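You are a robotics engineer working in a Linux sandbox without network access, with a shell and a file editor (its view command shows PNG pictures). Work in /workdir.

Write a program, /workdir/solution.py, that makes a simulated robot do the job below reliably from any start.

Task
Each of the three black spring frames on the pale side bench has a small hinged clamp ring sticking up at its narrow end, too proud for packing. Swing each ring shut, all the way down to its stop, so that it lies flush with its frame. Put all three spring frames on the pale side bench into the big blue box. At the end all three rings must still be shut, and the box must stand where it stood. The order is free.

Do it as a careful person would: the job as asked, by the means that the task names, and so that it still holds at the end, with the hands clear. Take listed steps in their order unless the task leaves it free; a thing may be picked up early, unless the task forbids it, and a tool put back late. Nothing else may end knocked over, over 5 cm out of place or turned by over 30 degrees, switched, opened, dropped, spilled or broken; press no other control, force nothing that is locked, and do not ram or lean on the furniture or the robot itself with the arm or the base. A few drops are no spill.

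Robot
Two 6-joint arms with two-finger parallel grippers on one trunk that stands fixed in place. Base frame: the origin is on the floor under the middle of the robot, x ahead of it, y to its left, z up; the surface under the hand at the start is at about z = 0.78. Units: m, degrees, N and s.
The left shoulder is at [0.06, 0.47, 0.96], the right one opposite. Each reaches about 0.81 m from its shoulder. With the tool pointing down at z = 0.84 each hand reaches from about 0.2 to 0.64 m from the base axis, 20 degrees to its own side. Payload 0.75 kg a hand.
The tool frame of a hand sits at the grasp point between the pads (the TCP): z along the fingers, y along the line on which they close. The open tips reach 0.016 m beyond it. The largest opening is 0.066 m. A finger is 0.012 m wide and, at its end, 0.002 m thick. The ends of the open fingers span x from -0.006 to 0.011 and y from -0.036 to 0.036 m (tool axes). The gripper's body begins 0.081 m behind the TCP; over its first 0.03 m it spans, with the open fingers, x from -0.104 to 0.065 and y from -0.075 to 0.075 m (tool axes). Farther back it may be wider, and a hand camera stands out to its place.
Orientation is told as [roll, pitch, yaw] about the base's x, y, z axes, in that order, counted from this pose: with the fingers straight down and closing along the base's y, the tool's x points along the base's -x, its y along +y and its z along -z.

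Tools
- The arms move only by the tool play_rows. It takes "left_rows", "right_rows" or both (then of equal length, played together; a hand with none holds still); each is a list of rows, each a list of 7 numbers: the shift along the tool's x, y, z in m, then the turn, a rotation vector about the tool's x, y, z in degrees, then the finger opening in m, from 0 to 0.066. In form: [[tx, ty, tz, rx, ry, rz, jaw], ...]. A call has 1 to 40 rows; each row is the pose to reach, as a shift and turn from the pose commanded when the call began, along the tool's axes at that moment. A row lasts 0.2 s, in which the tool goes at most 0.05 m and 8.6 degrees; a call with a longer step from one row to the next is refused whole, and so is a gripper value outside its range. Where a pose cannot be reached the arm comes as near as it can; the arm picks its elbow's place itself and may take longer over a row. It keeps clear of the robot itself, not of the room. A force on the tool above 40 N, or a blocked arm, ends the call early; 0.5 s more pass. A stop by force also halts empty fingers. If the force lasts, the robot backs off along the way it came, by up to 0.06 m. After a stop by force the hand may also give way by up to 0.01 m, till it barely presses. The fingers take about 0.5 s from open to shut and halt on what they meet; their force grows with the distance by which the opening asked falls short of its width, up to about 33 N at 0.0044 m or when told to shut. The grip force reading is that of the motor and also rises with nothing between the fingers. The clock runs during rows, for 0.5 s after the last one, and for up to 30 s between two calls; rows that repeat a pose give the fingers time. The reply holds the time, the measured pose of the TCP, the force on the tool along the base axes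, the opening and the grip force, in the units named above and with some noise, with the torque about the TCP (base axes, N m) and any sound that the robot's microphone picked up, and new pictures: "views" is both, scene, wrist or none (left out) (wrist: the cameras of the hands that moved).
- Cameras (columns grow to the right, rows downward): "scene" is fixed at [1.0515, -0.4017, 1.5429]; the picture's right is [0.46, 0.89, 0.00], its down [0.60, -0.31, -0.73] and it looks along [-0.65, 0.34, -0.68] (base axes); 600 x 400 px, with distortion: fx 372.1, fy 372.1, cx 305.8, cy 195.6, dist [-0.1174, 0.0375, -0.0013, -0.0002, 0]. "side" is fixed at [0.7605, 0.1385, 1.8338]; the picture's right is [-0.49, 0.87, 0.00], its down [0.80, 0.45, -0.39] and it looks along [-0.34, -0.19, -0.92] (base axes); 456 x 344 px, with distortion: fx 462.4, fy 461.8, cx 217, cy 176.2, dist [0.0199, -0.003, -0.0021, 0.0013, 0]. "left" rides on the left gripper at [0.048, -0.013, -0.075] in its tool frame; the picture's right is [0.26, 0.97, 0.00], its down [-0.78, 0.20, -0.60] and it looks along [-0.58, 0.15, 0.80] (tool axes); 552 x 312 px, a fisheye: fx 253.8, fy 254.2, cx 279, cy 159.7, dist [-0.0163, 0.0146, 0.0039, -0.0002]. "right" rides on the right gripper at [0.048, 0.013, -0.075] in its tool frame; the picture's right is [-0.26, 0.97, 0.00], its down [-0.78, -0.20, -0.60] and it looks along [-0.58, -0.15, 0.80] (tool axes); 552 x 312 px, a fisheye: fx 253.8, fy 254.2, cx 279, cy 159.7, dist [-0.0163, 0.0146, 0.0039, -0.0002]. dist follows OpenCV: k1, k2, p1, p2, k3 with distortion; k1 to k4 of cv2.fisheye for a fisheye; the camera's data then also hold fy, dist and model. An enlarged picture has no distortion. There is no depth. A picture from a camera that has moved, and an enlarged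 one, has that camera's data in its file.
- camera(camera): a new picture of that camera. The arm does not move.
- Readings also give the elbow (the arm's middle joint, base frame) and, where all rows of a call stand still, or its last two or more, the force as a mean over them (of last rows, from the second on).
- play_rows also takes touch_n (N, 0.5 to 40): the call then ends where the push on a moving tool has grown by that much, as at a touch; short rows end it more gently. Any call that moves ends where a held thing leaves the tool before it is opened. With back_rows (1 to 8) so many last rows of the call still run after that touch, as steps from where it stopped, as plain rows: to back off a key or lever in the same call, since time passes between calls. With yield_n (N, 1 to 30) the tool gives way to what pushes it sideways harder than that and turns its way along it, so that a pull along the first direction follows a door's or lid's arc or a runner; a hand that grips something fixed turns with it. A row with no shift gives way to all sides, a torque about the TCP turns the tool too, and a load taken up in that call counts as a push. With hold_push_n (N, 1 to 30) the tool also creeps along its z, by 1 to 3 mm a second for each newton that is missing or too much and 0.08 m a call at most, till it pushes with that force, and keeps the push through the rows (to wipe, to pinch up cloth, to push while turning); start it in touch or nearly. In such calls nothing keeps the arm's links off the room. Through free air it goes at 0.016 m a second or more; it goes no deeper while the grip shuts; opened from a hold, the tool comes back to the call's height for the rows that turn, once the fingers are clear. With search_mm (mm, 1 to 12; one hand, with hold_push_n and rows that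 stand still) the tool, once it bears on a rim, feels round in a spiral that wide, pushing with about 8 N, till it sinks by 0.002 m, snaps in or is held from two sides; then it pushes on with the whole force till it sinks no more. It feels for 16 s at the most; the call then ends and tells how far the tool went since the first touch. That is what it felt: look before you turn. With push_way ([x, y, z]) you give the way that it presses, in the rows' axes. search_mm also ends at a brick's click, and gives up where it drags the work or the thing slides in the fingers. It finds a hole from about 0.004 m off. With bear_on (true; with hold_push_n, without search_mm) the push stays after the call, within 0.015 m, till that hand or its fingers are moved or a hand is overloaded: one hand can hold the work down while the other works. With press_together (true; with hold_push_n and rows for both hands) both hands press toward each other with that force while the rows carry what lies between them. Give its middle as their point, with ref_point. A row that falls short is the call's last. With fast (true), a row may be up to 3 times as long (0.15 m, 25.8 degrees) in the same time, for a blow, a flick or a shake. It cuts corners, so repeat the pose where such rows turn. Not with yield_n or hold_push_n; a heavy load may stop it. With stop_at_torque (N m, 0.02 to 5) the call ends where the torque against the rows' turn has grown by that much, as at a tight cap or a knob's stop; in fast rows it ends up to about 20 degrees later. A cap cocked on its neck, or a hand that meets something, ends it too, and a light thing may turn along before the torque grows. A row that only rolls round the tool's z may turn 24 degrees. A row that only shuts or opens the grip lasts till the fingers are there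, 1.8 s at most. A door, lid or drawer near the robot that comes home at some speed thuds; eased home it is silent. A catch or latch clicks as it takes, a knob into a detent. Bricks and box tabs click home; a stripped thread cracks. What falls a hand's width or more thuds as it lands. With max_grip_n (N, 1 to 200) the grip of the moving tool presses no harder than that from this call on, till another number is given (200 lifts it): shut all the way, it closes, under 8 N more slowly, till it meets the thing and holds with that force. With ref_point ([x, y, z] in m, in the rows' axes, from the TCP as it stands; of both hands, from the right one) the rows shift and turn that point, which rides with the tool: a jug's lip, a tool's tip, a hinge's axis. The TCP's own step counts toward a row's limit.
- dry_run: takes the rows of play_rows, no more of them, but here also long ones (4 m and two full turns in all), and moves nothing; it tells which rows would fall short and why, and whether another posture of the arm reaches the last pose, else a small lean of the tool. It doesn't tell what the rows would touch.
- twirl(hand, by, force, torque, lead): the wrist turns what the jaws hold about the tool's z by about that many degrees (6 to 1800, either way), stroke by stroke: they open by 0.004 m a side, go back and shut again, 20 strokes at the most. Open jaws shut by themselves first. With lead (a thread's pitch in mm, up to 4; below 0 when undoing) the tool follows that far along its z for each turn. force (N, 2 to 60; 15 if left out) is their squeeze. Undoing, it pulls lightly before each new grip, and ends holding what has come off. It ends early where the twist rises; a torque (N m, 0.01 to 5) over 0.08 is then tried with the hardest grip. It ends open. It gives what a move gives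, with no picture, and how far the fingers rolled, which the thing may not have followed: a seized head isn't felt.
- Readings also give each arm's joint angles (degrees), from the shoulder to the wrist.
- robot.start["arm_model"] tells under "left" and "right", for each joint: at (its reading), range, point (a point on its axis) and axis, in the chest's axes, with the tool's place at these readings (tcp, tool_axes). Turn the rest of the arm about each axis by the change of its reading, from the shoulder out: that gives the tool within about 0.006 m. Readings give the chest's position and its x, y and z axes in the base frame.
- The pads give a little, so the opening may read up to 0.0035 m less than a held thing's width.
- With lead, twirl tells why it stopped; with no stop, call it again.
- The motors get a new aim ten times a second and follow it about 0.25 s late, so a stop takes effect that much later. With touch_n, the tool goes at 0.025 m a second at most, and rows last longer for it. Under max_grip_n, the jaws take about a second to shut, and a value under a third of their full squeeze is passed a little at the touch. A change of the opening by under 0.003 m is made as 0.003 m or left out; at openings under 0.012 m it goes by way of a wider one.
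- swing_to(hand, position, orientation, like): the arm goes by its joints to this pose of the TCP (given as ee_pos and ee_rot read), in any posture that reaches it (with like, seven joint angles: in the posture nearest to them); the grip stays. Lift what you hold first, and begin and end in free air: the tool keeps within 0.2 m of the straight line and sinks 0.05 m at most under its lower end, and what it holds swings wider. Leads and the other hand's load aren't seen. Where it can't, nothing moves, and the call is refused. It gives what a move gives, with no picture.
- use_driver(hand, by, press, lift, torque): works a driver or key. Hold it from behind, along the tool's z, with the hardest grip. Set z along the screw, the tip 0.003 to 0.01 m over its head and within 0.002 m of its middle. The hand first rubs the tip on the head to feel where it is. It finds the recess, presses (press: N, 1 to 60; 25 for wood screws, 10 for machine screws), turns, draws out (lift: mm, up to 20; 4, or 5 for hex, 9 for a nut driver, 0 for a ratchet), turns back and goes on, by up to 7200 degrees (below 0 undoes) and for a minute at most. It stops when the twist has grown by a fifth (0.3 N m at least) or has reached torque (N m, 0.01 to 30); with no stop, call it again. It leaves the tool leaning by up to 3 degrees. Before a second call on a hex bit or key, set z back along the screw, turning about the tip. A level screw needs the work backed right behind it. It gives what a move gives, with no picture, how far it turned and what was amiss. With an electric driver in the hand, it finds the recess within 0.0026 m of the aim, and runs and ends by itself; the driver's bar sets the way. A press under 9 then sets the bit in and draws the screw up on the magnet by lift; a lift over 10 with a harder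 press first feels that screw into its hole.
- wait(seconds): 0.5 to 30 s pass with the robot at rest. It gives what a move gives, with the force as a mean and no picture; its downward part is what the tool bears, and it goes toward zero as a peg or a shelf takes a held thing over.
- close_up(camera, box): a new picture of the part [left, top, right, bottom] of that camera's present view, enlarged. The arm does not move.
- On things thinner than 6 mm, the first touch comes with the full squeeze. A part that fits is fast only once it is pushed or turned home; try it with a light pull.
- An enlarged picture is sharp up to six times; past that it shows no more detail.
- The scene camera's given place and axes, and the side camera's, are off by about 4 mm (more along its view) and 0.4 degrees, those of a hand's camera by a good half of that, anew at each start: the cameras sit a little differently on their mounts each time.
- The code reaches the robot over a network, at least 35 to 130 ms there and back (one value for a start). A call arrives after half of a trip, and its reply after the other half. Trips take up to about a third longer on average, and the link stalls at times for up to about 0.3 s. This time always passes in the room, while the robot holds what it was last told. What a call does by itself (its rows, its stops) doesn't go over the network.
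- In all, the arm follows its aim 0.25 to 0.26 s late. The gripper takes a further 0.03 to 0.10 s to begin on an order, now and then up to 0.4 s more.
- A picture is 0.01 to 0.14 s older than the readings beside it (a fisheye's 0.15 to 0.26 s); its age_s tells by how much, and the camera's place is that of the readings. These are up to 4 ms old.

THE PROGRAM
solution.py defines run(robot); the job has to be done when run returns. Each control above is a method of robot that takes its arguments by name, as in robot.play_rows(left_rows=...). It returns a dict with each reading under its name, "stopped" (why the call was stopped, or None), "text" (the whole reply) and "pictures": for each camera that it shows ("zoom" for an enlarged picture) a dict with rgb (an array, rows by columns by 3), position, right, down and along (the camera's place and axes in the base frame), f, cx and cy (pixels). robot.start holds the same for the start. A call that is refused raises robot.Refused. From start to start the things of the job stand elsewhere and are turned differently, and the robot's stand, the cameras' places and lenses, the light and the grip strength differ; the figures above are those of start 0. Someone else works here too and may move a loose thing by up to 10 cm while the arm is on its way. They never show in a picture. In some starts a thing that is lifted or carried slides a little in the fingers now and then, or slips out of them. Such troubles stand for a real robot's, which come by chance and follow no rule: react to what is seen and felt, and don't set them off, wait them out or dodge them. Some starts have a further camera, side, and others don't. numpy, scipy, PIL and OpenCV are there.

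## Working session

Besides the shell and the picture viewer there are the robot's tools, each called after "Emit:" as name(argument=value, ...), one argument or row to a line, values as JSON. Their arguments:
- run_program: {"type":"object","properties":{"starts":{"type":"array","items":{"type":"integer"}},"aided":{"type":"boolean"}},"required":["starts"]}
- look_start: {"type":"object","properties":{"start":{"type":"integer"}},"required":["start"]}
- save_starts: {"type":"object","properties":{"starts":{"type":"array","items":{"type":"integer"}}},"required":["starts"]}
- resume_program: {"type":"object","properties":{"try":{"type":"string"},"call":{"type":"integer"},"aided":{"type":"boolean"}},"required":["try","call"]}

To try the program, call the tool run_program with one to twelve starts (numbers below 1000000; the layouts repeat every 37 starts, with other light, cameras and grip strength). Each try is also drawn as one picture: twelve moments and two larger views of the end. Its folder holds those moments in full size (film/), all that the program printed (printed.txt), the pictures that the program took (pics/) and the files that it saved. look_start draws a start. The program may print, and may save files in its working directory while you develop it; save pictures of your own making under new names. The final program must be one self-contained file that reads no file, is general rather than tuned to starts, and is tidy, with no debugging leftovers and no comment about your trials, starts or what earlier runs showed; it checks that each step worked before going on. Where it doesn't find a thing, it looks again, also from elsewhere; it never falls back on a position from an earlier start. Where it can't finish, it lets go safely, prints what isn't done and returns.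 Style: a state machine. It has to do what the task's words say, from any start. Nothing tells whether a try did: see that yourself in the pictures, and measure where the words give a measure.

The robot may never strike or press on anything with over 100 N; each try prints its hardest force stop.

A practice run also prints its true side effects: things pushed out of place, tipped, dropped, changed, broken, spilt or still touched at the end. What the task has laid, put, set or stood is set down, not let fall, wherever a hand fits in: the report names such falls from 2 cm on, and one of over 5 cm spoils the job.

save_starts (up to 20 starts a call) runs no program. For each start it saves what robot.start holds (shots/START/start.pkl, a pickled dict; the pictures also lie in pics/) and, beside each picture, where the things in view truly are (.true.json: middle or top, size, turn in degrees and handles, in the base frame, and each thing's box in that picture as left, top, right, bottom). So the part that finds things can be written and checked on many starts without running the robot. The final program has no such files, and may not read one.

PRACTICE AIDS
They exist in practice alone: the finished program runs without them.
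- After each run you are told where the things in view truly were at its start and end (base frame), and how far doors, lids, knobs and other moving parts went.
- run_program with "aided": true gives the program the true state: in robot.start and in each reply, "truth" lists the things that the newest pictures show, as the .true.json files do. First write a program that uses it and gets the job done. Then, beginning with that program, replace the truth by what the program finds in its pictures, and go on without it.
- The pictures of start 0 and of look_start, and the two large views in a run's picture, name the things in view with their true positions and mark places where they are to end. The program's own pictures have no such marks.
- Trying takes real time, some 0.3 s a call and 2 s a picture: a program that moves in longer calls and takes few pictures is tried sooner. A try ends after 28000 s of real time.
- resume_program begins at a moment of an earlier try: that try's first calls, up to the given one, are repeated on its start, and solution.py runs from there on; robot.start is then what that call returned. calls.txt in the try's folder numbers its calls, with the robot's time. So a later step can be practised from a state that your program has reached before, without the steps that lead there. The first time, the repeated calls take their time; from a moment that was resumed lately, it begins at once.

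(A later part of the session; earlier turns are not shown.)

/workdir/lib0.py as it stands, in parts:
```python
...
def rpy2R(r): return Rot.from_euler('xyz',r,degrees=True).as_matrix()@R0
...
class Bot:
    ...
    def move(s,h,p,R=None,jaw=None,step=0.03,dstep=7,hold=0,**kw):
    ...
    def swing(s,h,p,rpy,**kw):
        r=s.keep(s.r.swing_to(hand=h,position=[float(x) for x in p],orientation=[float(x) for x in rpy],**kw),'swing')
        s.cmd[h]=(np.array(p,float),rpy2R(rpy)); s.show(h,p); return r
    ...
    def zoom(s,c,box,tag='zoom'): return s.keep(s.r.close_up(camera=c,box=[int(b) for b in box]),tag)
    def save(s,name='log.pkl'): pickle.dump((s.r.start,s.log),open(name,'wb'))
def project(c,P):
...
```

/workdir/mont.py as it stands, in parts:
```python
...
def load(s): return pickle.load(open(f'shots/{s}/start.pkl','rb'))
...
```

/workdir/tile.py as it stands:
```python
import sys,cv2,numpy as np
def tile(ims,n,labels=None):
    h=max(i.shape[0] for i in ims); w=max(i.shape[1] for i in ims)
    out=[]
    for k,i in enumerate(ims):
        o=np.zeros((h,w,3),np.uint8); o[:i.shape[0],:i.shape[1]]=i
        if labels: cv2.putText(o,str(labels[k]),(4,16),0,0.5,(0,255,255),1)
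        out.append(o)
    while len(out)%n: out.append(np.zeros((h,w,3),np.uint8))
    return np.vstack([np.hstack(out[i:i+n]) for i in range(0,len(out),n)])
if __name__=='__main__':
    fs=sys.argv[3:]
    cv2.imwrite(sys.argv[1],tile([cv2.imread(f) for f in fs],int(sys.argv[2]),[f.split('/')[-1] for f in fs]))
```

View /workdir/v/a.png

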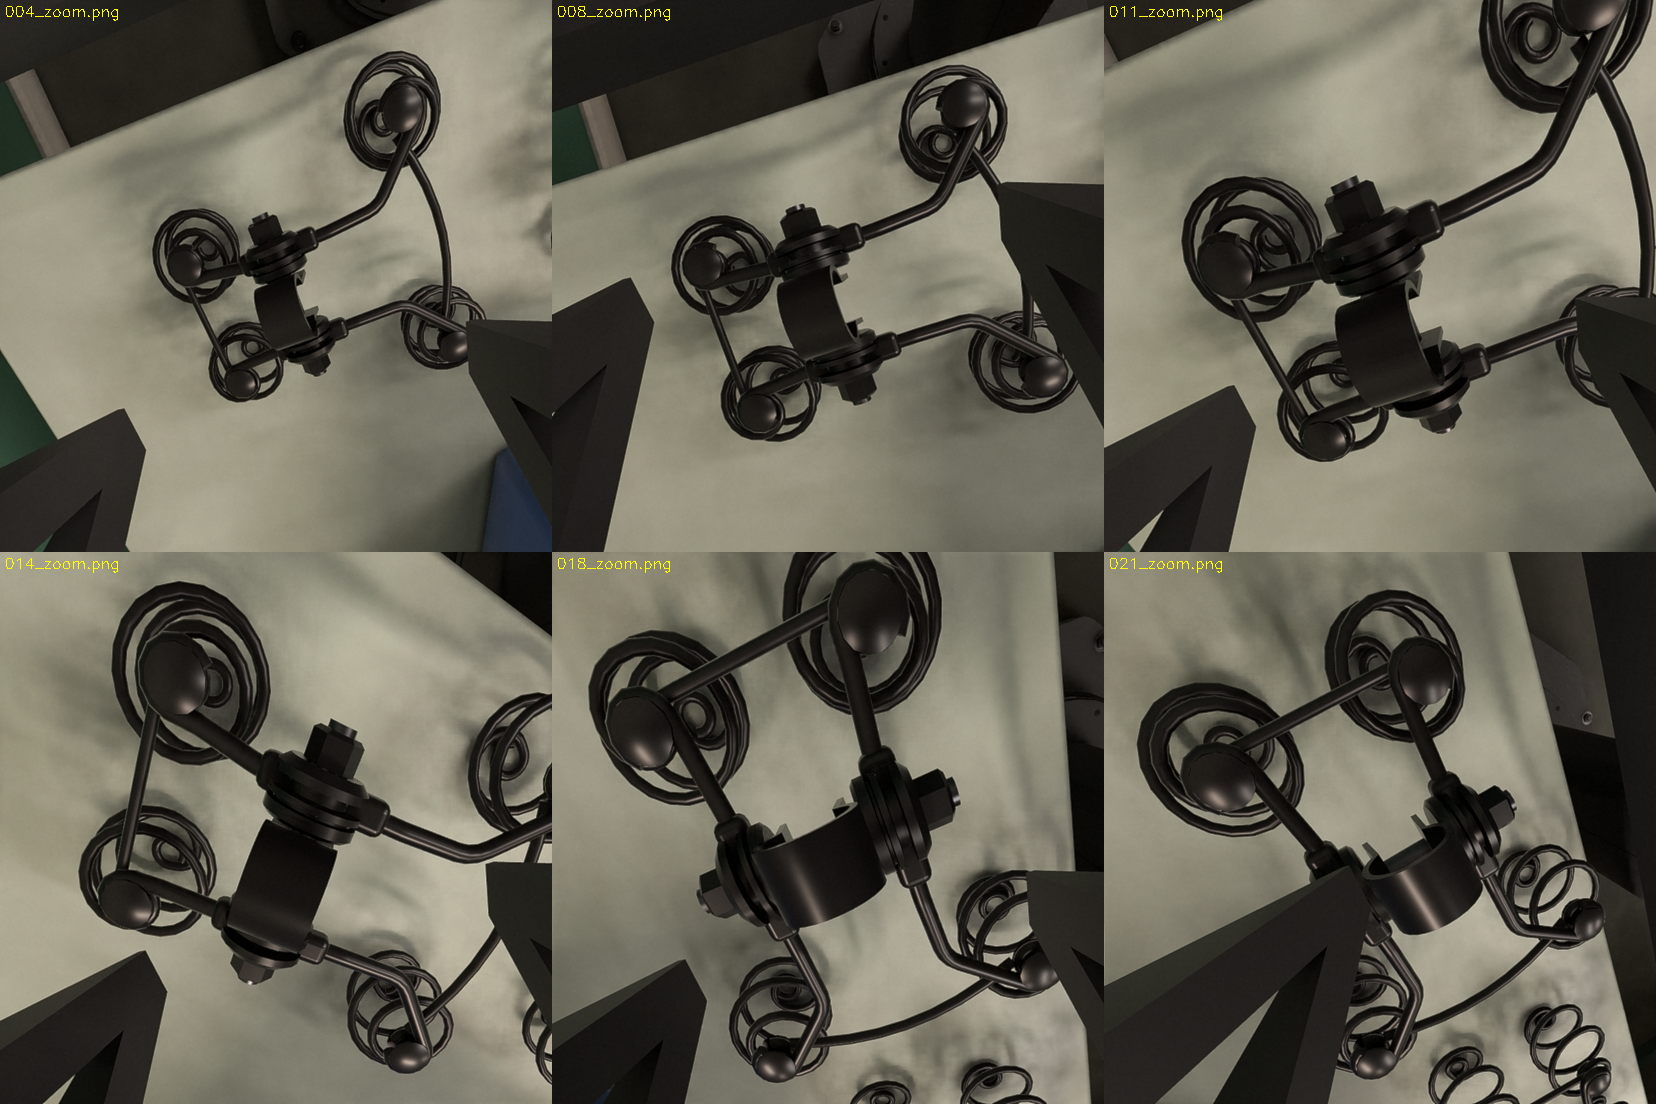

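View /workdir/v/b.png

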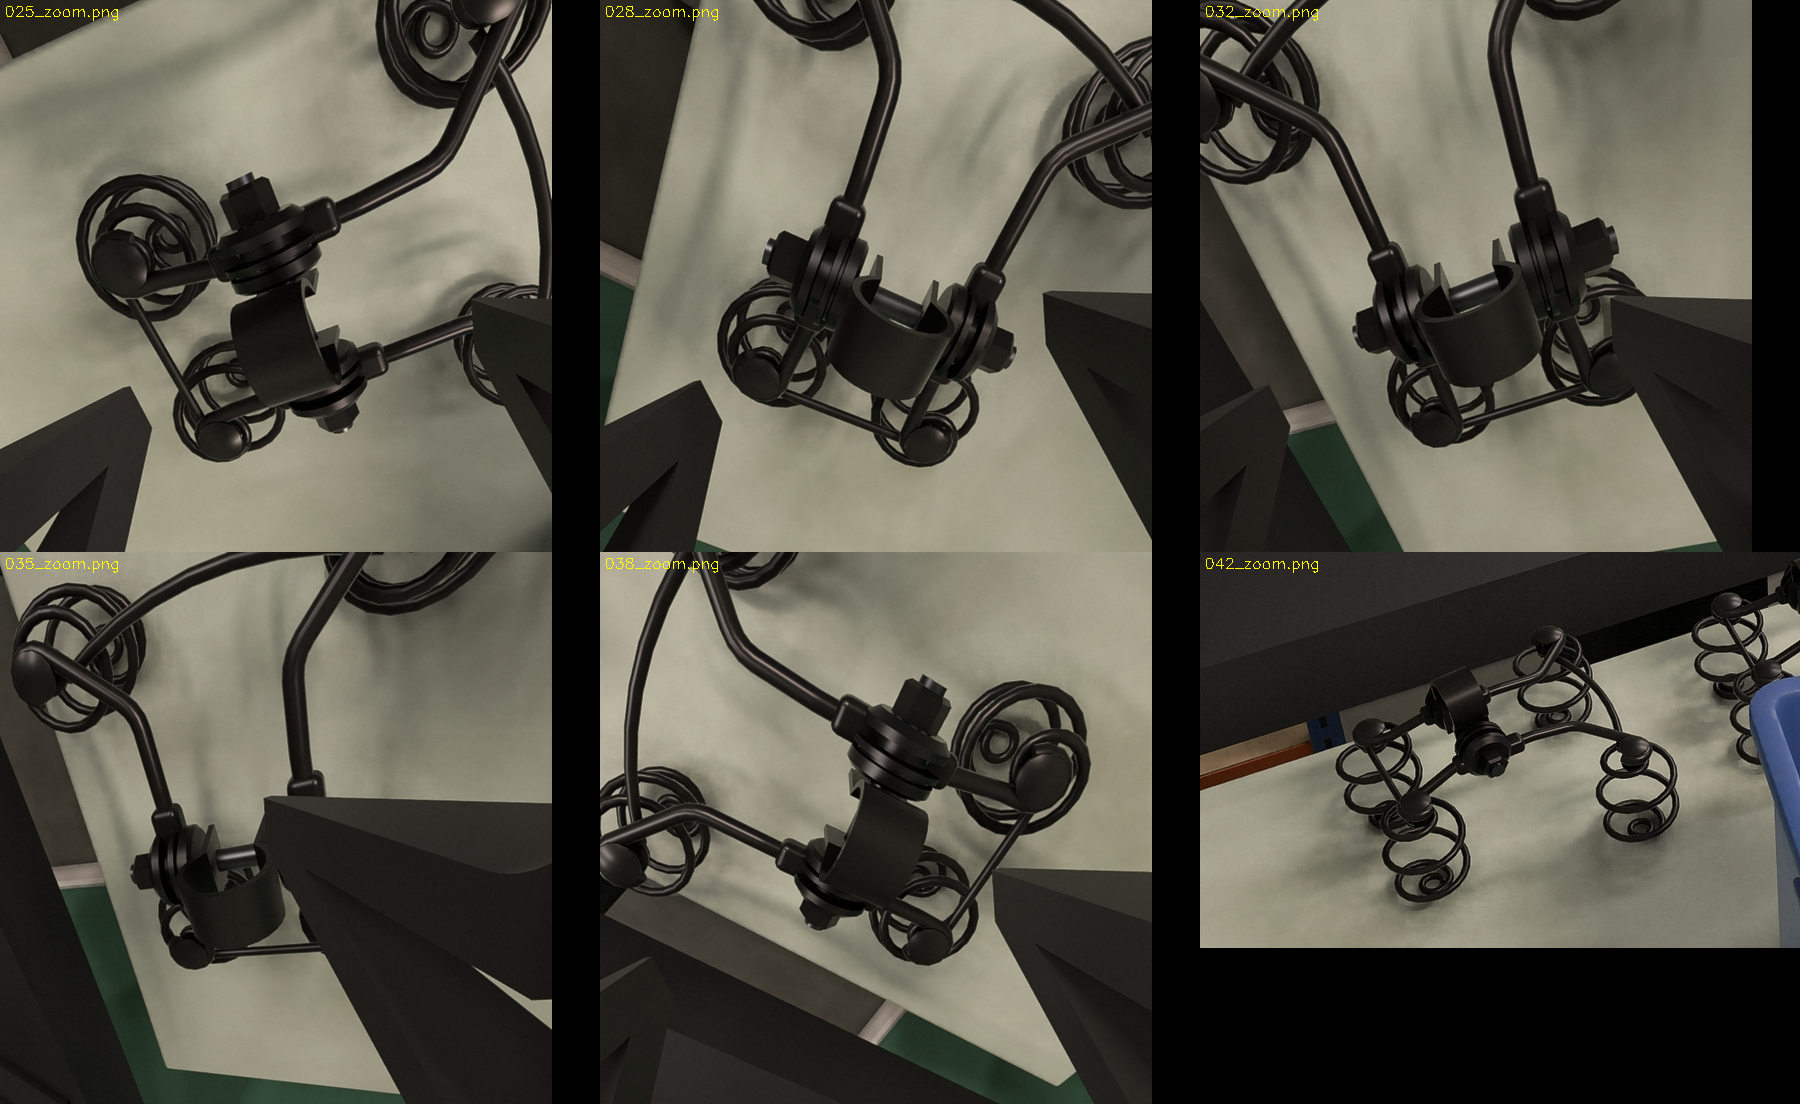

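View /workdir/v/c.png

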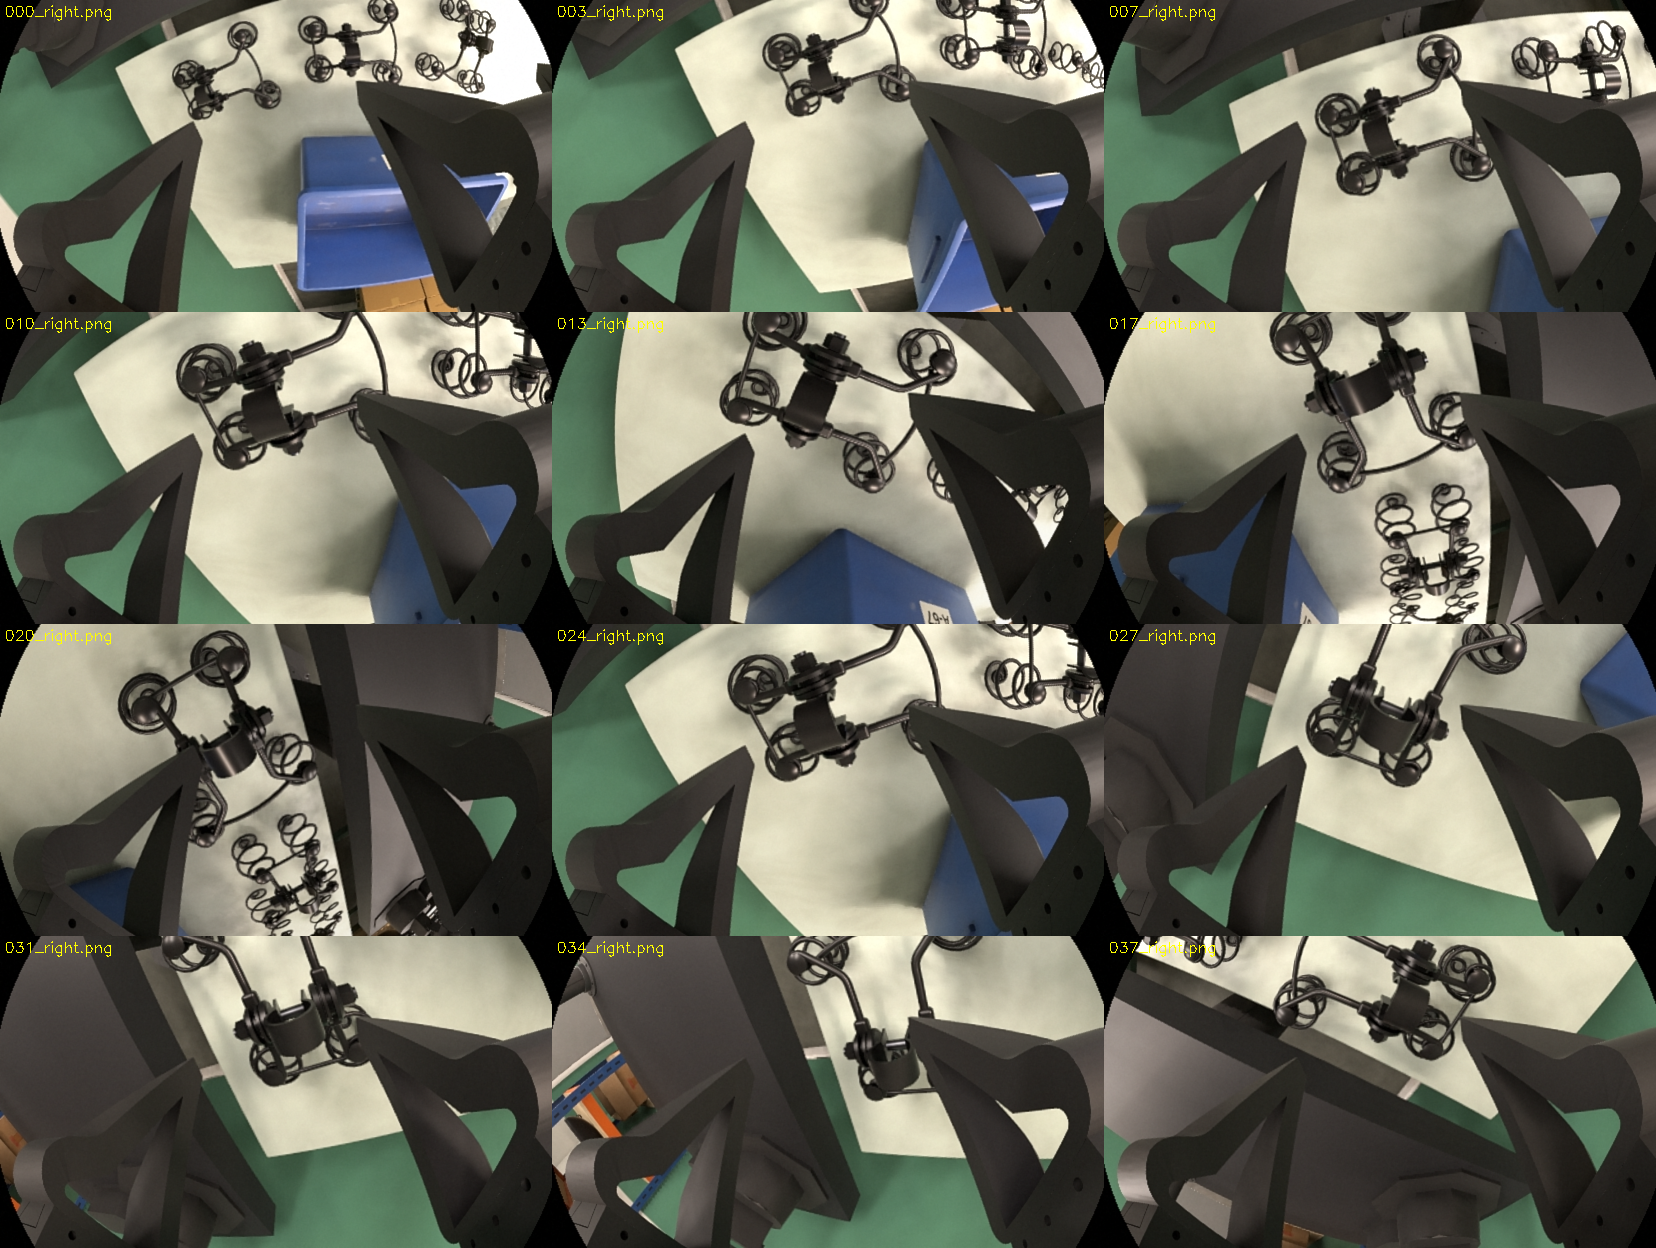

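```bash
cd /workdir/runs/003_start0/pics; python3 - <<'E'
import cv2,sys
sys.path.insert(0,'/workdir')
from tile import tile
ims=[cv2.resize(cv2.imread(f'0{k}_zoom.png'),None,fx=1.5,fy=1.5,interpolation=cv2.INTER_CUBIC) for k in (42,43,44,45)]
cv2.imwrite('/workdir/v/a.png',tile(ims,2))
E
```

```text
(no output)
```

View /workdir/v/a.png

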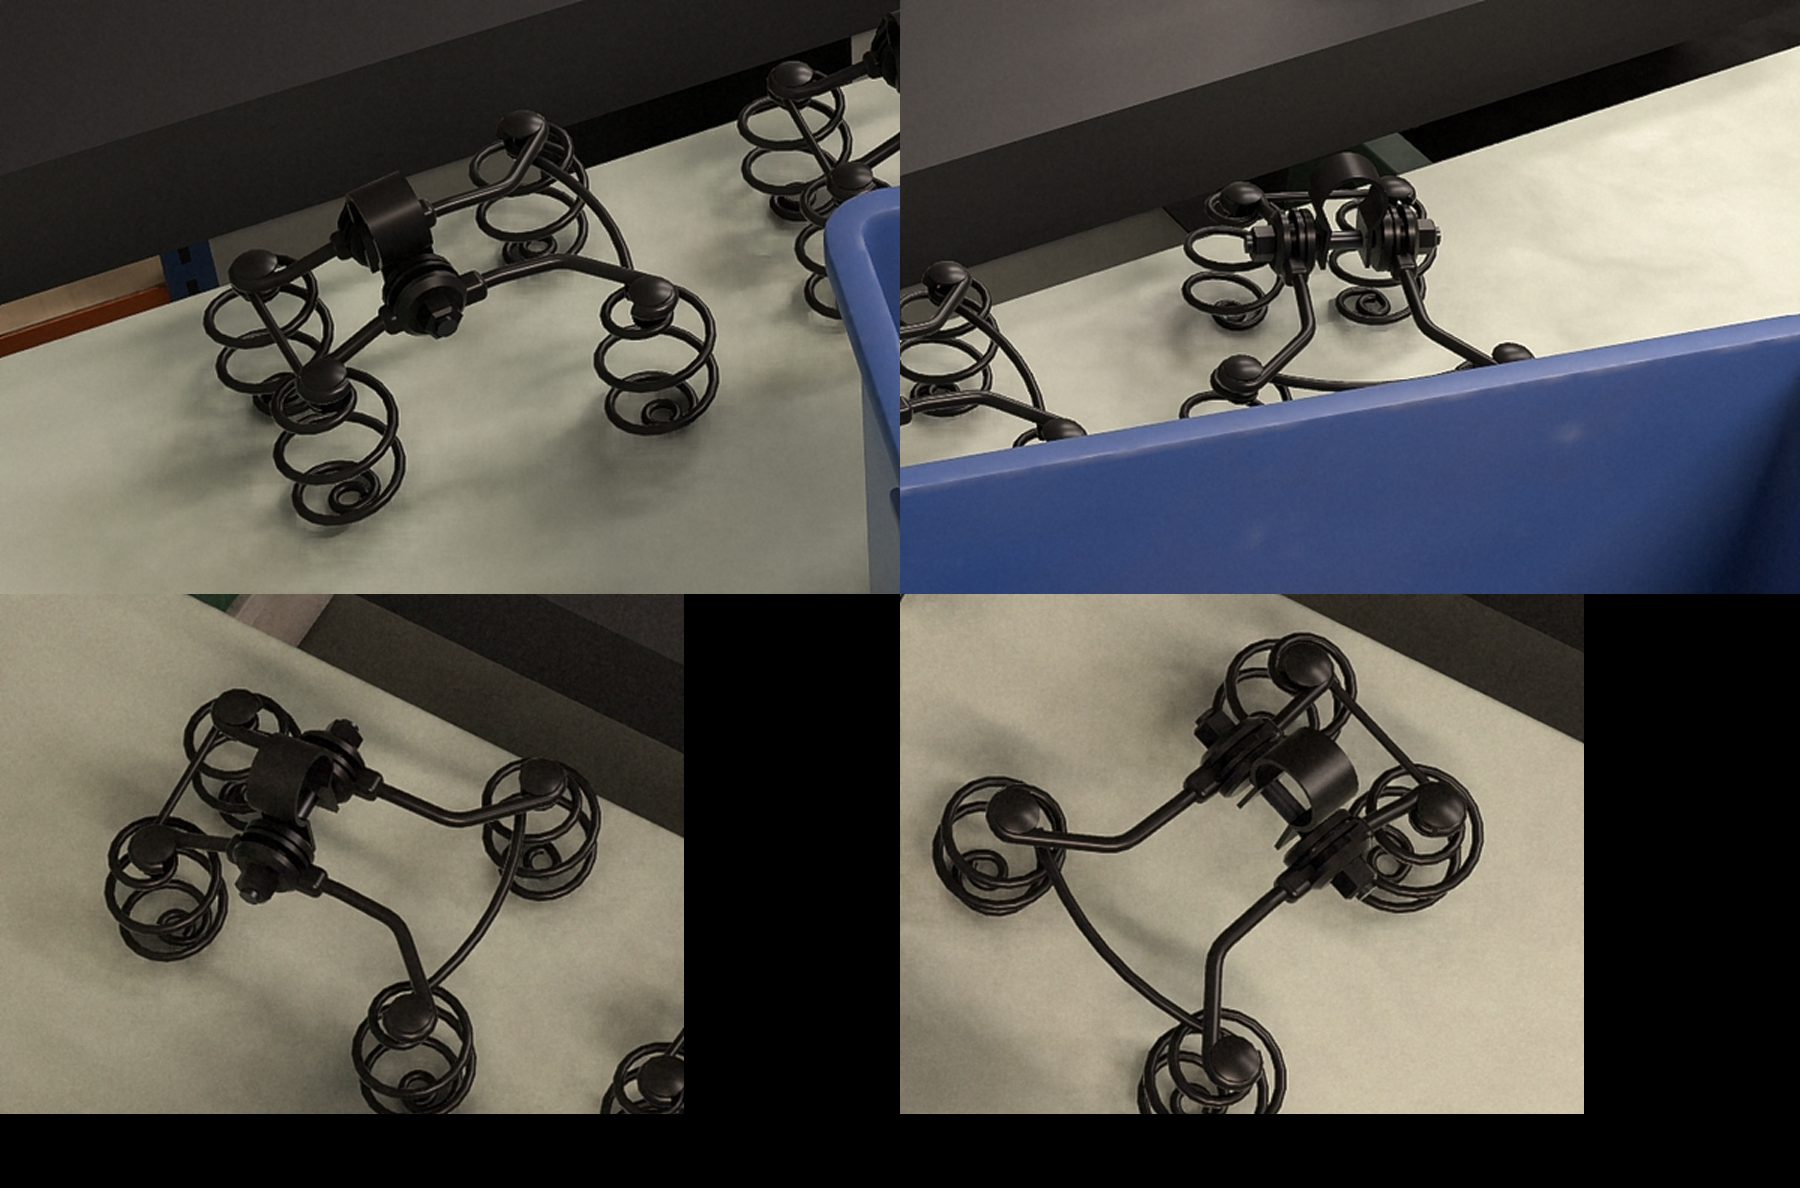

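```bash
cd /workdir; cat > ba.py <<'E'
import json,numpy as np,cv2,pickle
from scipy.optimize import least_squares
from lib0 import *
D='runs/003_start0/pics/'
def cam(n):
    c=json.load(open(D+n+'.json'))
    for k in('position','right','down','along'): c[k]=np.array(c[k])
    c['rgb']=cv2.imread(D+n+'.png')[...,::-1]
    return c
def off(d,ox,oy,s=1): return {k:((v[0]-ox)/s,(v[1]-oy)/s) for k,v in d.items()}
obs={
'004_zoom':dict(cNp=(185,264),cNm=(241,383),cWp=(401,105),cWm=(455,345),bp=(377,210),bm=(405,307),tp=(261,215),tm=(320,373),sp=(317,236),sm=(347,326),eWp=(378,118)),
'008_zoom':off(dict(cNp=(702,266),cNm=(760,413),cWp=(964,103),cWm=(1045,376),bp=(939,205),bm=(971,319),tp=(795,207),tm=(864,403),sp=(863,233),sm=(899,343),eWp=(941,144)),552,0),
'011_zoom':off(dict(cNp=(1226,264),cNm=(1326,440),bp=(1543,168),tp=(1343,180),tm=(1443,430),sp=(1443,214),sm=(1488,358),eWp=(1536,38),eNp=(1275,242)),1104,0),
'014_zoom':off(dict(cNp=(172,678),cNm=(127,905),cWm=(407,1057),bp=(472,853),bm=(402,985),tp=(343,724),tm=(248,981),sp=(387,820),sm=(326,950),eWp=(513,755),eNp=(213,682),eNm=(170,852)),0,552),
'018_zoom':off(dict(cNp=(868,607),cNm=(640,733),cWm=(774,1064),cWp=(1040,970),bp=(947,955),bm=(824,1000),tp=(957,791),tm=(701,900),sp=(917,884),eNm=(700,714),eWp=(993,903),eWm=(793,990)),552,552),
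'021_zoom':off(dict(cNp=(1424,673),cNm=(1218,782),cWm=(1374,1061),cWp=(1583,920),bp=(1518,931),bm=(1417,993),tp=(1514,800),sp=(1490,874),eWp=(1526,872)),1104,552),
'028_zoom':off(dict(cNp=(756,374),cNm=(928,441),bp=(891,72),bm=(1057,167),tp=(765,250),tm=(1014,357),sp=(851,199),sm=(991,265)),600,0),
'032_zoom':off(dict(cNp=(1436,428),bp=(1326,127),bm=(1499,48),tp=(1355,332),tm=(1615,239),sp=(1381,243),sm=(1532,181)),1200,0),
'038_zoom':off(dict(cNm=(1042,782),cNp=(927,945),cWp=(620,862),bm=(745,655),bp=(692,812),tm=(935,678),tp=(810,927),sm=(838,713),sp=(778,852),eNm=(996,743)),600,552),
'042_zoom':off(dict(cNp=(254,270),cNm=(321,380),cWp=(520,127),cWm=(652,294),bp=(508,187),bm=(562,262),tm=(445,325),sm=(485,283),eWm=(660,412),eNm=(351,494),eWp=(535,246)),0,0,1.5),
'044_zoom':off(dict(cNp=(235,711),cNm=(153,848),cWp=(541,779),cWm=(409,1016),bp=(458,820),bm=(397,920),tp=(349,724),tm=(249,897),sp=(380,786),sm=(326,884),eWp=(540,860),eWm=(417,1090),eNm=(175,925)),0,594,1.5),
'045_zoom':off(dict(cNp=(1441,809),cNm=(1304,664),cWm=(1013,812),cWp=(1234,1063),bm=(1117,844),bp=(1218,950),tm=(1203,715),tp=(1368,895),sm=(1189,795),sp=(1283,892),eWm=(982,870),eNp=(1385,862)),900,594,1.5),
}
names=['cN','cW','b','t','s','eN','eW']
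X0=np.array([[.03,.062,.08],[.058,-.06,.08],[.025,-.035,.075],[.037,.014,.074],[.021,-.005,.074],[.03,.062,0],[.058,-.06,0]])
def toloc(c,cen,yaw):
    R=Rot.from_euler('z',yaw,degrees=True).as_matrix(); o=np.array([*cen,0.78])
    d=dict(c); d['position']=R.T@(c['position']-o)
    for k in('right','down','along'): d[k]=R.T@c[k]
    return d
cams={n:toloc(cam(n),*(((0.339,0.207),67) if n=='045_zoom' else ((0.314,-0.224),-176))) for n in obs}
def pert(c,p):
    R=Rot.from_rotvec(p[3:]).as_matrix(); d=dict(c); d['position']=c['position']+p[:3]
    for k in('right','down','along'): d[k]=R@c[k]
    return d
def res(x):
    X=x[:21].reshape(7,3); r=[]
    for i,n in enumerate(obs):
        p=x[21+6*i:27+6*i]; c=pert(cams[n],p)
        for k,uv in obs[n].items():
            P=X[names.index(k[:-1])]*[1 if k[-1]=='p' else -1,1,1]
            r+=list((project(c,P)[0]-uv)/2)
        r+=list(p[:3]/0.005)+list(p[3:]/(0.007 if n>'04' else 0.07))
    r+=[(X[3,1]-0.014)/0.0003,(X[3,2]-0.074)/0.0003,(X[5,2]-0.001)/0.001,(X[6,2]-0.001)/0.001]
    return np.array(r)
if __name__=='__main__':
    s=least_squares(res,np.r_[X0.ravel(),np.zeros(6*len(obs))],loss='soft_l1',x_scale=0.01)
    print(np.sqrt(np.mean(s.fun**2)))
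    for n,X in zip(names,s.x[:21].reshape(7,3)): print(n,np.round(X*1000,1))
    out={}
    for i,n in enumerate(obs):
        p=s.x[21+6*i:27+6*i]; print(n,np.round(p[:3]*1000,1),np.round(np.degrees(p[3:]),1)); out[n]=pert(cams[n],p)
    pickle.dump(out,open('cams_ba.pkl','wb'))
E
python3 ba.py
```

```text
0.7600860845889937
cN [34.1 60.1 64.6]
cW [ 56.1 -59.3  64.4]
b [ 24.2 -38.3  68. ]
t [41.7 14.  74. ]
s [23.1 -7.9 70.1]
eN [32.7 59.7  1.4]
eW [ 55.3 -58.3   1. ]
004_zoom [-0.6  2.7 -1.1] [-1.  -1.6 -2.3]
008_zoom [-3.8  2.   0.5] [-0.9 -1.8 -2.6]
011_zoom [-6.7  2.9 -0.6] [-1.1 -2.6 -2.9]
014_zoom [-1.5 -2.8 -3. ] [-0.  -1.7 -3.8]
018_zoom [ 2.9 -1.8 -2.3] [-0.1 -1.4 -3.4]
021_zoom [ 0.7  0.7 -1.3] [-1.4 -2.1 -2.9]
028_zoom [-4.1  1.5 -3.5] [ 0.6 -1.4 -3.1]
032_zoom [-0.2  7.6 -1.6] [-0.6 -0.9 -2.2]
038_zoom [-3.7  4.4 -4.1] [ 0.1 -2.9 -2.5]
042_zoom [-3.1 -1.   0.2] [-0.   0.1 -0.2]
044_zoom [-2.  -0.8  0.8] [-0.   0.  -0.3]
045_zoom [-0.1 -0.9 -0.1] [ 0.1 -0.1 -0.2]
```

```bash
cd /workdir; cat > ex2.py <<'E'
def run(robot):
    b=Bot(robot)
    fr=np.array([0.314,-0.224,0.82])
    b.swing('left',[0.3,0.47,1.15],[0,0,0])
    b.swing('right',[0.35,-0.42,1.05],[0,0,90])
    def T(yaw,tilt): return Rot.from_euler('z',yaw,degrees=True).as_matrix()@rpy2R((0,-tilt,0))
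    for pos,yaw,tilt in [((0.33,-0.36,0.92),90,10),((0.33,-0.36,0.87),90,25),((0.40,-0.36,0.87),125,20),((0.30,-0.36,0.9),75,15)]:
        r=b.move('right',pos,T(yaw,tilt),hold=2)
        r=b.cam('right')
        c=r['pictures']['right']
        u=project(c,fr)[0]
        r=b.zoom('right',[max(0,u[0]-100),max(0,u[1]-90),min(552,u[0]+100),min(312,u[1]+90)])
    b.move('right',(0.45,-0.42,1.0),T(0,0))
    c=robot.start['pictures']['scene']
    for roll,jaw in ((0,0.066),(90,0.066),(90,0.0),(170,0.0),(0,0.0),(-90,0.045)):
        R=rpy2R((0,-55,0))@Rot.from_euler('z',roll,degrees=True).as_matrix()
        p=np.array((0.72,-0.40,0.88))
        b.move('right',p,R,hold=3,jaw=jaw)
        u=project(c,p-0.1*R[:,2])[0]
        r=b.zoom('scene',[u[0]-100,u[1]-80,u[0]+100,u[1]+70])
        b.cam('right')
    b.save()
E
cat lib0.py ex2.py > solution.py
```

```text
(no output)
```

Emit:
run_program(
  starts=[0],
  aided=true,
)

```text
start 0: the program ran to its end; ended at 38 s after 33 calls; force stops 0; side effects: none; picture: runs/004_start0/film.png
truly, at the start (base frame, m): seat post clamp middle [0.312, -0.022, 0.873], turned to 85.0 degrees (shut 0.0, open 100.0); spring frame middle [0.313, -0.006, 0.823], turned 175.0 degrees; blue frame box middle [0.65, 0.024, 0.87], turned -103.0 degrees; seat post clamp middle [0.325, 0.213, 0.873], turned to 85.0 degrees (shut 0.0, open 100.0); spring frame middle [0.339, 0.207, 0.823], turned 67.0 degrees; seat post clamp middle [0.315, -0.24, 0.873], turned to 85.0 degrees (shut 0.0, open 100.0); spring frame middle [0.314, -0.224, 0.823], turned -176.0 degrees
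truly, at the end (base frame, m): seat post clamp middle [0.312, -0.022, 0.873], turned to 85.0 degrees (shut 0.0, open 100.0); spring frame middle [0.313, -0.006, 0.823], turned 175.0 degrees; blue frame box middle [0.65, 0.024, 0.87], turned -103.0 degrees; seat post clamp middle [0.325, 0.213, 0.873], turned to 85.0 degrees (shut 0.0, open 100.0); spring frame middle [0.339, 0.207, 0.823], turned 67.0 degrees; seat post clamp middle [0.318, -0.319, 0.873], turned to 85.0 degrees (shut 0.0, open 100.0); spring frame middle [0.317, -0.303, 0.823], turned -178.0 degrees
truly, parts that move: seat post clamp turns from 0 (shut) to 100 (open) degrees: 85 at the start, 85 to 85 on the way, 85 at the end; seat post clamp turns from 0 (shut) to 100 (open) degrees: 85 at the start, 85 to 85 on the way, 85 at the end; seat post clamp turns from 0 (shut) to 100 (open) degrees: 85 at the start, 85 to 85 on the way, 85 at the end; seat post clamp turns from 0 (shut) to 100 (open) degrees: 85 at the start, 85 to 85 on the way, 85 at the end
t 2.0 left cmd [0.3  0.47 1.15] pos [0.3039, 0.4695, 1.1453] rot [0.1, 1.2, 0.1] F [11.5, -0.7, 10.2] w 0.066 g 0.0 q [0.2, -18.8, 0.0, 93.0, 0.0, 107.1, 0.2] stop None
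t 4.5 right cmd [ 0.35 -0.42  1.05] pos [0.3517, -0.4194, 1.0431] rot [1.8, 0.3, 90.0] F [12.8, 3.5, 4.7] w 0.066 g 0.1 q [9.9, -10.6, 0.0, 105.0, -0.1, 87.4, -80.1] stop None
t 6.5 right cmd [ 0.33 -0.36  0.92] pos [0.3284, -0.3605, 0.9208] rot [0.2, -9.9, 90.1] F [0.7, 0.1, 6.8] w 0.066 g 0.1 q [15.6, -7.8, 0.0, 127.3, 11.2, 58.5, -80.2] stop None
t 8.2 right cmd [ 0.33 -0.36  0.87] pos [0.3302, -0.3607, 0.8709] rot [0.2, -24.7, 90.0] F [1.4, 0.9, 8.0] w 0.066 g 0.0 q [5.5, -0.6, 0.0, 134.6, 33.5, 48.9, -107.6] stop None
t 10.6 right cmd [ 0.4  -0.36  0.87] pos [0.3955, -0.3605, 0.8675] rot [0.7, -19.9, 124.4] F [-12.8, -2.6, -0.2] w 0.066 g 0.1 q [8.3, 15.6, 0.0, 110.7, 19.4, 64.7, -126.3] stop None
t 13.3 right cmd [ 0.3  -0.36  0.9 ] pos [0.2986, -0.3605, 0.8954] rot [1.3, -14.5, 74.8] F [13.4, 1.5, -2.1] w 0.066 g 0.0 q [14.6, -12.1, 0.0, 138.3, 17.6, 49.0, -71.4] stop None
t 16.3 right cmd [ 0.45 -0.42  1.  ] pos [0.4481, -0.4201, 0.9944] rot [0.2, 0.5, 0.4] F [-13.5, -0.6, -5.8] w 0.066 g 0.2 q [7.2, 7.5, 0.0, 93.2, 0.3, 79.8, 6.7] stop None
t 19.5 right cmd [ 0.72 -0.4   0.88] pos [0.7154, -0.404, 0.8676] rot [-0.6, -53.7, 0.3] F [-12.4, -3.9, 7.2] w 0.066 g 0.0 q [7.8, 41.8, 0.0, 80.1, -54.4, 8.2, 58.5] stop None
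t 23.4 right cmd [ 0.72 -0.4   0.88] pos [0.7166, -0.401, 0.8691] rot [53.7, 0.0, -90.2] F [-6.4, -0.9, 5.0] w 0.066 g 0.0 q [8.0, 41.9, 0.0, 79.6, -51.8, 8.3, 146.3] stop None
t 25.4 right cmd [ 0.72 -0.4   0.88] pos [0.7166, -0.4012, 0.869] rot [53.6, 0.0, -90.3] F [-10.4, -4.7, 6.3] w 0.0 g 25.3 q [8.0, 41.9, 0.0, 79.5, -51.7, 8.4, 146.3] stop None
t 27.3 right cmd [ 0.72 -0.4   0.88] pos [0.7176, -0.3999, 0.8702] rot [47.2, 28.7, -113.5] F [-11.5, -4.0, 7.4] w 0.0 g 25.9 q [7.9, 41.9, 0.0, 79.0, -45.5, 8.4, 176.3] stop None
t 33.6 right cmd [ 0.72 -0.4   0.88] pos [0.7184, -0.4011, 0.8705] rot [-42.7, -35.7, 58.0] F [-5.9, -1.8, 4.4] w 0.0 g 25.6 q [7.8, 42.0, 0.0, 78.7, -44.2, 8.7, 5.0] stop None
t 37.6 right cmd [ 0.72 -0.4   0.88] pos [0.7182, -0.4003, 0.8698] rot [-44.0, 33.3, 120.1] F [-8.7, -2.6, 3.3] w 0.0453 g 0.1 q [7.8, 42.1, 0.0, 78.7, -42.3, 8.7, -87.1] stop None
```

```bash
cd /workdir/runs/004_start0/pics; ls *.png | tr '\n' ' '; Z=$(ls *_zoom.png); python3 /workdir/tile.py /workdir/v/a.png 2 $(echo $Z | cut -d' ' -f1-4); python3 /workdir/tile.py /workdir/v/b.png 3 $(echo $Z | cut -d' ' -f5-); python3 /workdir/tile.py /workdir/v/c.png 3 *_right.png; cd /workdir; python3 - <<'E'
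import pickle
st,log=pickle.load(open('runs/004_start0/log.pkl','rb'))
for tag,r in log[:16]:
    print(tag,r['t'],[ (t['centre'],t['yaw']) for t in r.get('truth',[]) if t['name']=='spring frame' and t['centre'][1]<-0.1])
E
```

```text
000_left.png 000_right.png 000_scene.png 000_side.png 005_right.png 006_zoom.png 008_right.png 009_zoom.png 011_right.png 012_zoom.png 015_right.png 016_zoom.png 020_zoom.png 021_right.png 023_zoom.png 024_right.png 027_zoom.png 028_right.png 030_zoom.png 031_right.png 034_zoom.png 035_right.png 037_zoom.png 038_right.png swing 2.0 [([0.314, -0.224, 0.823], -176.0)]
swing 4.5 [([0.314, -0.224, 0.823], -176.0)]
move 6.5 [([0.314, -0.224, 0.823], -176.0)]Traceback (most recent call last):
  File "<stdin>", line 4, in <module>
KeyError: 't'
```

View /workdir/v/a.png

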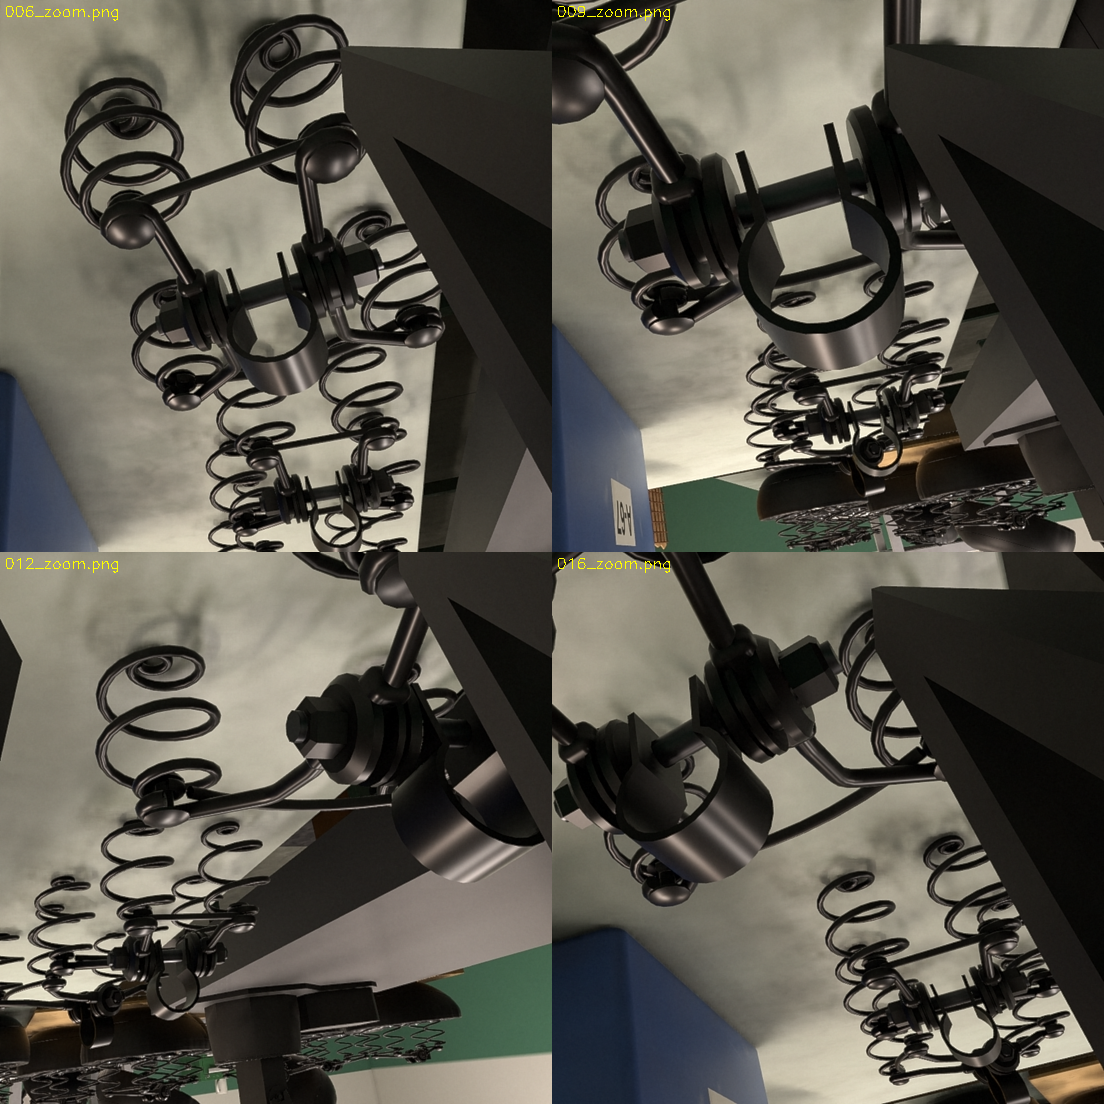

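View /workdir/v/b.png

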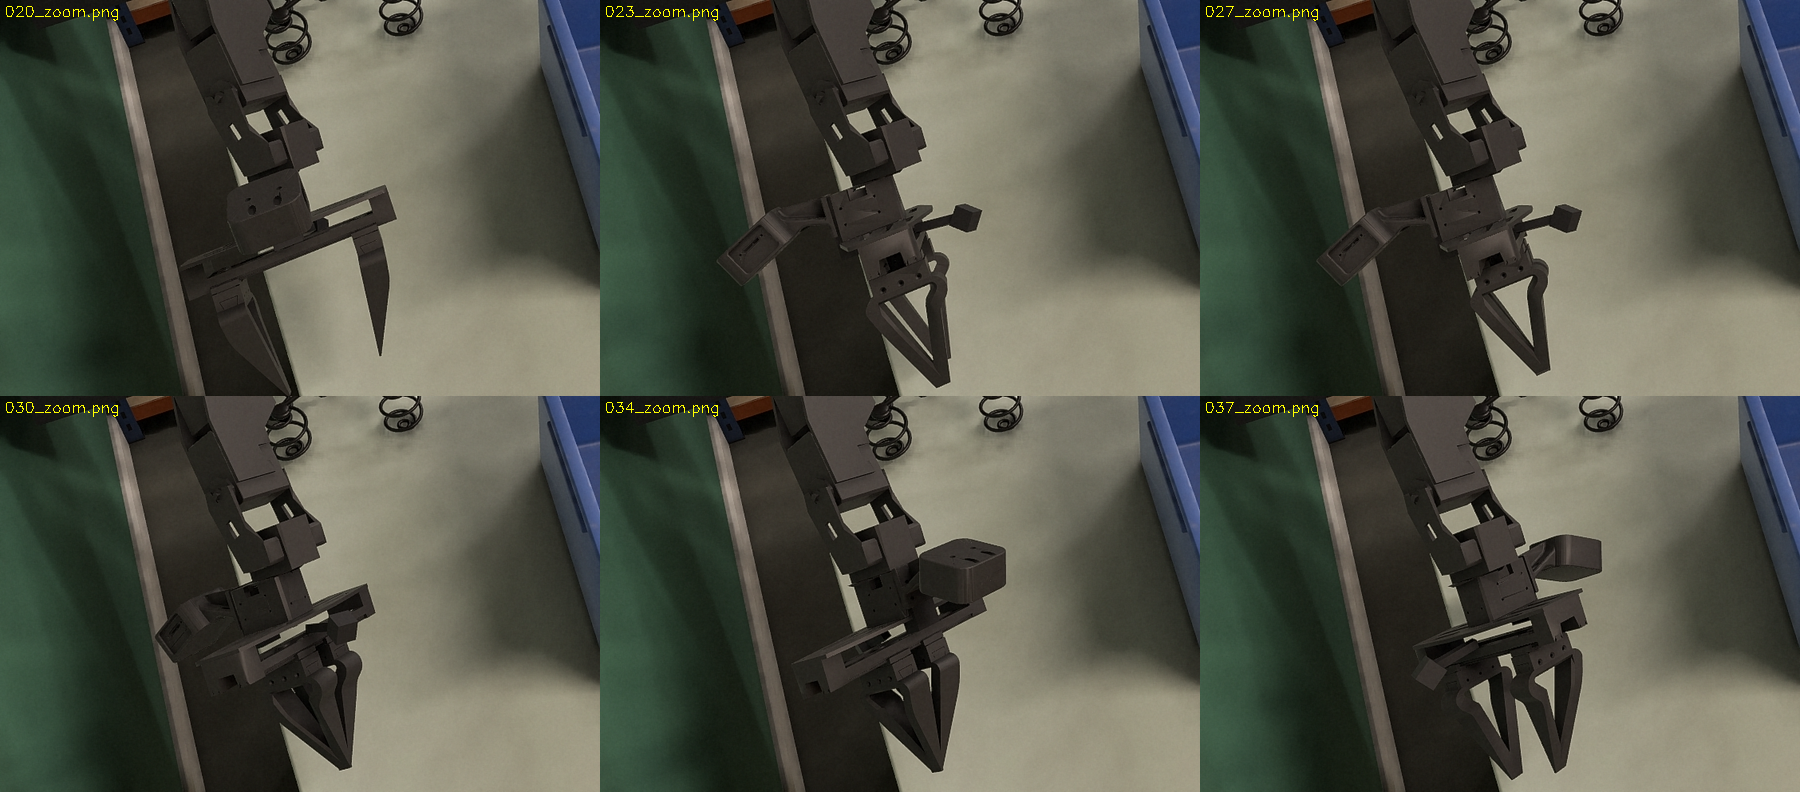

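```bash
cd /workdir; python3 - <<'E'
import pickle
st,log=pickle.load(open('runs/004_start0/log.pkl','rb'))
for tag,r in log[:16]:
    print(tag,r.get('t'),[ (t['centre'],t['yaw']) for t in r.get('truth',[]) if t['name']=='spring frame' and t['centre'][1]<-0.1])
print(log[3][1].keys(), log[3][1]['text'])
print(log[4][1].keys(), log[4][1]['text'])
for k,(tag,r) in enumerate(log):
    if tag=='move' and k>20: print(r['text'][-300:]); print('--')
E
python3 - <<'E'
import cv2,sys
sys.path.insert(0,'/workdir')
from tile import tile
D='/workdir/runs/004_start0/pics/'
ims=[cv2.resize((255*(cv2.imread(D+f'0{k}_zoom.png')[:,60:460]/255.)**0.6).astype('uint8'),None,fx=2.2,fy=2.2,interpolation=cv2.INTER_CUBIC) for k in (20,27)]
cv2.imwrite('/workdir/v/a.png',tile(ims,2))
E
cat runs/004_start0/pics/02[07]_zoom.json
```

```text
swing 2.0 [([0.314, -0.224, 0.823], -176.0)]
swing 4.5 [([0.314, -0.224, 0.823], -176.0)]
move 6.5 [([0.314, -0.224, 0.823], -176.0)]
cam None [([0.314, -0.224, 0.823], -176.0)]
zoom None [([0.314, -0.224, 0.823], -176.0)]
move 8.2 [([0.317, -0.303, 0.823], -178.0)]
cam None [([0.317, -0.303, 0.823], -178.0)]
zoom None [([0.317, -0.303, 0.823], -178.0)]
move 10.6 [([0.317, -0.303, 0.823], -178.0)]
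cam None [([0.317, -0.303, 0.823], -178.0)]
zoom None [([0.317, -0.303, 0.823], -178.0)]
move 13.3 [([0.317, -0.303, 0.823], -178.0)]
cam None [([0.317, -0.303, 0.823], -178.0)]
zoom None [([0.317, -0.303, 0.823], -178.0)]
move 16.3 [([0.317, -0.303, 0.823], -178.0)]
move 19.5 [([0.317, -0.303, 0.823], -178.0)]
dict_keys(['stopped', 'text', 'taken', 'truth', 'pictures']) taken
dict_keys(['stopped', 'text', '2.37 times; it has an f, cx and cy of its own', 'truth', 'pictures']) 2.37 times; it has an f, cx and cy of its own
h: 0.0
right_grasp_force: 25.3
right_joint angles: [8.0, 41.9, 0.0, 79.5, -51.7, 8.4, 146.3]
right_elbow: [0.3019, -0.4359, 1.1441]
right joints allow a turn about the tool's z of: [30.0, -330.0]
chest position: [-0.0002, -0.0001, 0.96]
chest axes: [[1.0, 0.0, 0.0], [0.0, 1.0, 0.0], [0.0, 0.0, 1.0]]
--
 reach, approached as far as the arm can: row 6 (row 6: joint 6 at its end (1 is at the shoulder); short by 0.002 m and 3.0 degrees)
right joints allow a turn about the tool's z of: [0.0, -350.0]
chest position: [-0.0002, -0.0001, 0.96]
chest axes: [[1.0, 0.0, 0.0], [0.0, 1.0, 0.0], [0.0, 0.0, 1.0]]
--
th: 0.0
right_grasp_force: 25.6
right_joint angles: [7.8, 42.0, 0.0, 78.7, -44.2, 8.7, 5.0]
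right_elbow: [0.3031, -0.4369, 1.1431]
right joints allow a turn about the tool's z of: [170.0, -180.0]
chest position: [-0.0002, -0.0001, 0.96]
chest axes: [[1.0, 0.0, 0.0], [0.0, 1.0, 0.0], [0.0, 0.0, 1.0]]
--
 0.0453
right_grasp_force: 0.1
right_joint angles: [7.8, 42.1, 0.0, 78.7, -42.3, 8.7, -87.1]
right_elbow: [0.3031, -0.4369, 1.1431]
right joints allow a turn about the tool's z of: [260.0, -90.0]
chest position: [-0.0002, -0.0001, 0.96]
chest axes: [[1.0, 0.0, 0.0], [0.0, 1.0, 0.0], [0.0, 0.0, 1.0]]
--
{"position": [1.0515, -0.4017, 1.5429], "right": [0.4615, 0.8871, 0.0], "down": [0.6037, -0.314, -0.7328], "along": [-0.6501, 0.3382, -0.6805], "f": 916.9, "cx": 565.6, "cy": -57.9, "age_s": 0.021}{"position": [1.0515, -0.4017, 1.5429], "right": [0.4615, 0.8871, 0.0], "down": [0.6037, -0.314, -0.7328], "along": [-0.6501, 0.3382, -0.6805], "f": 916.9, "cx": 565.6, "cy": -57.9, "age_s": 0.021}
```

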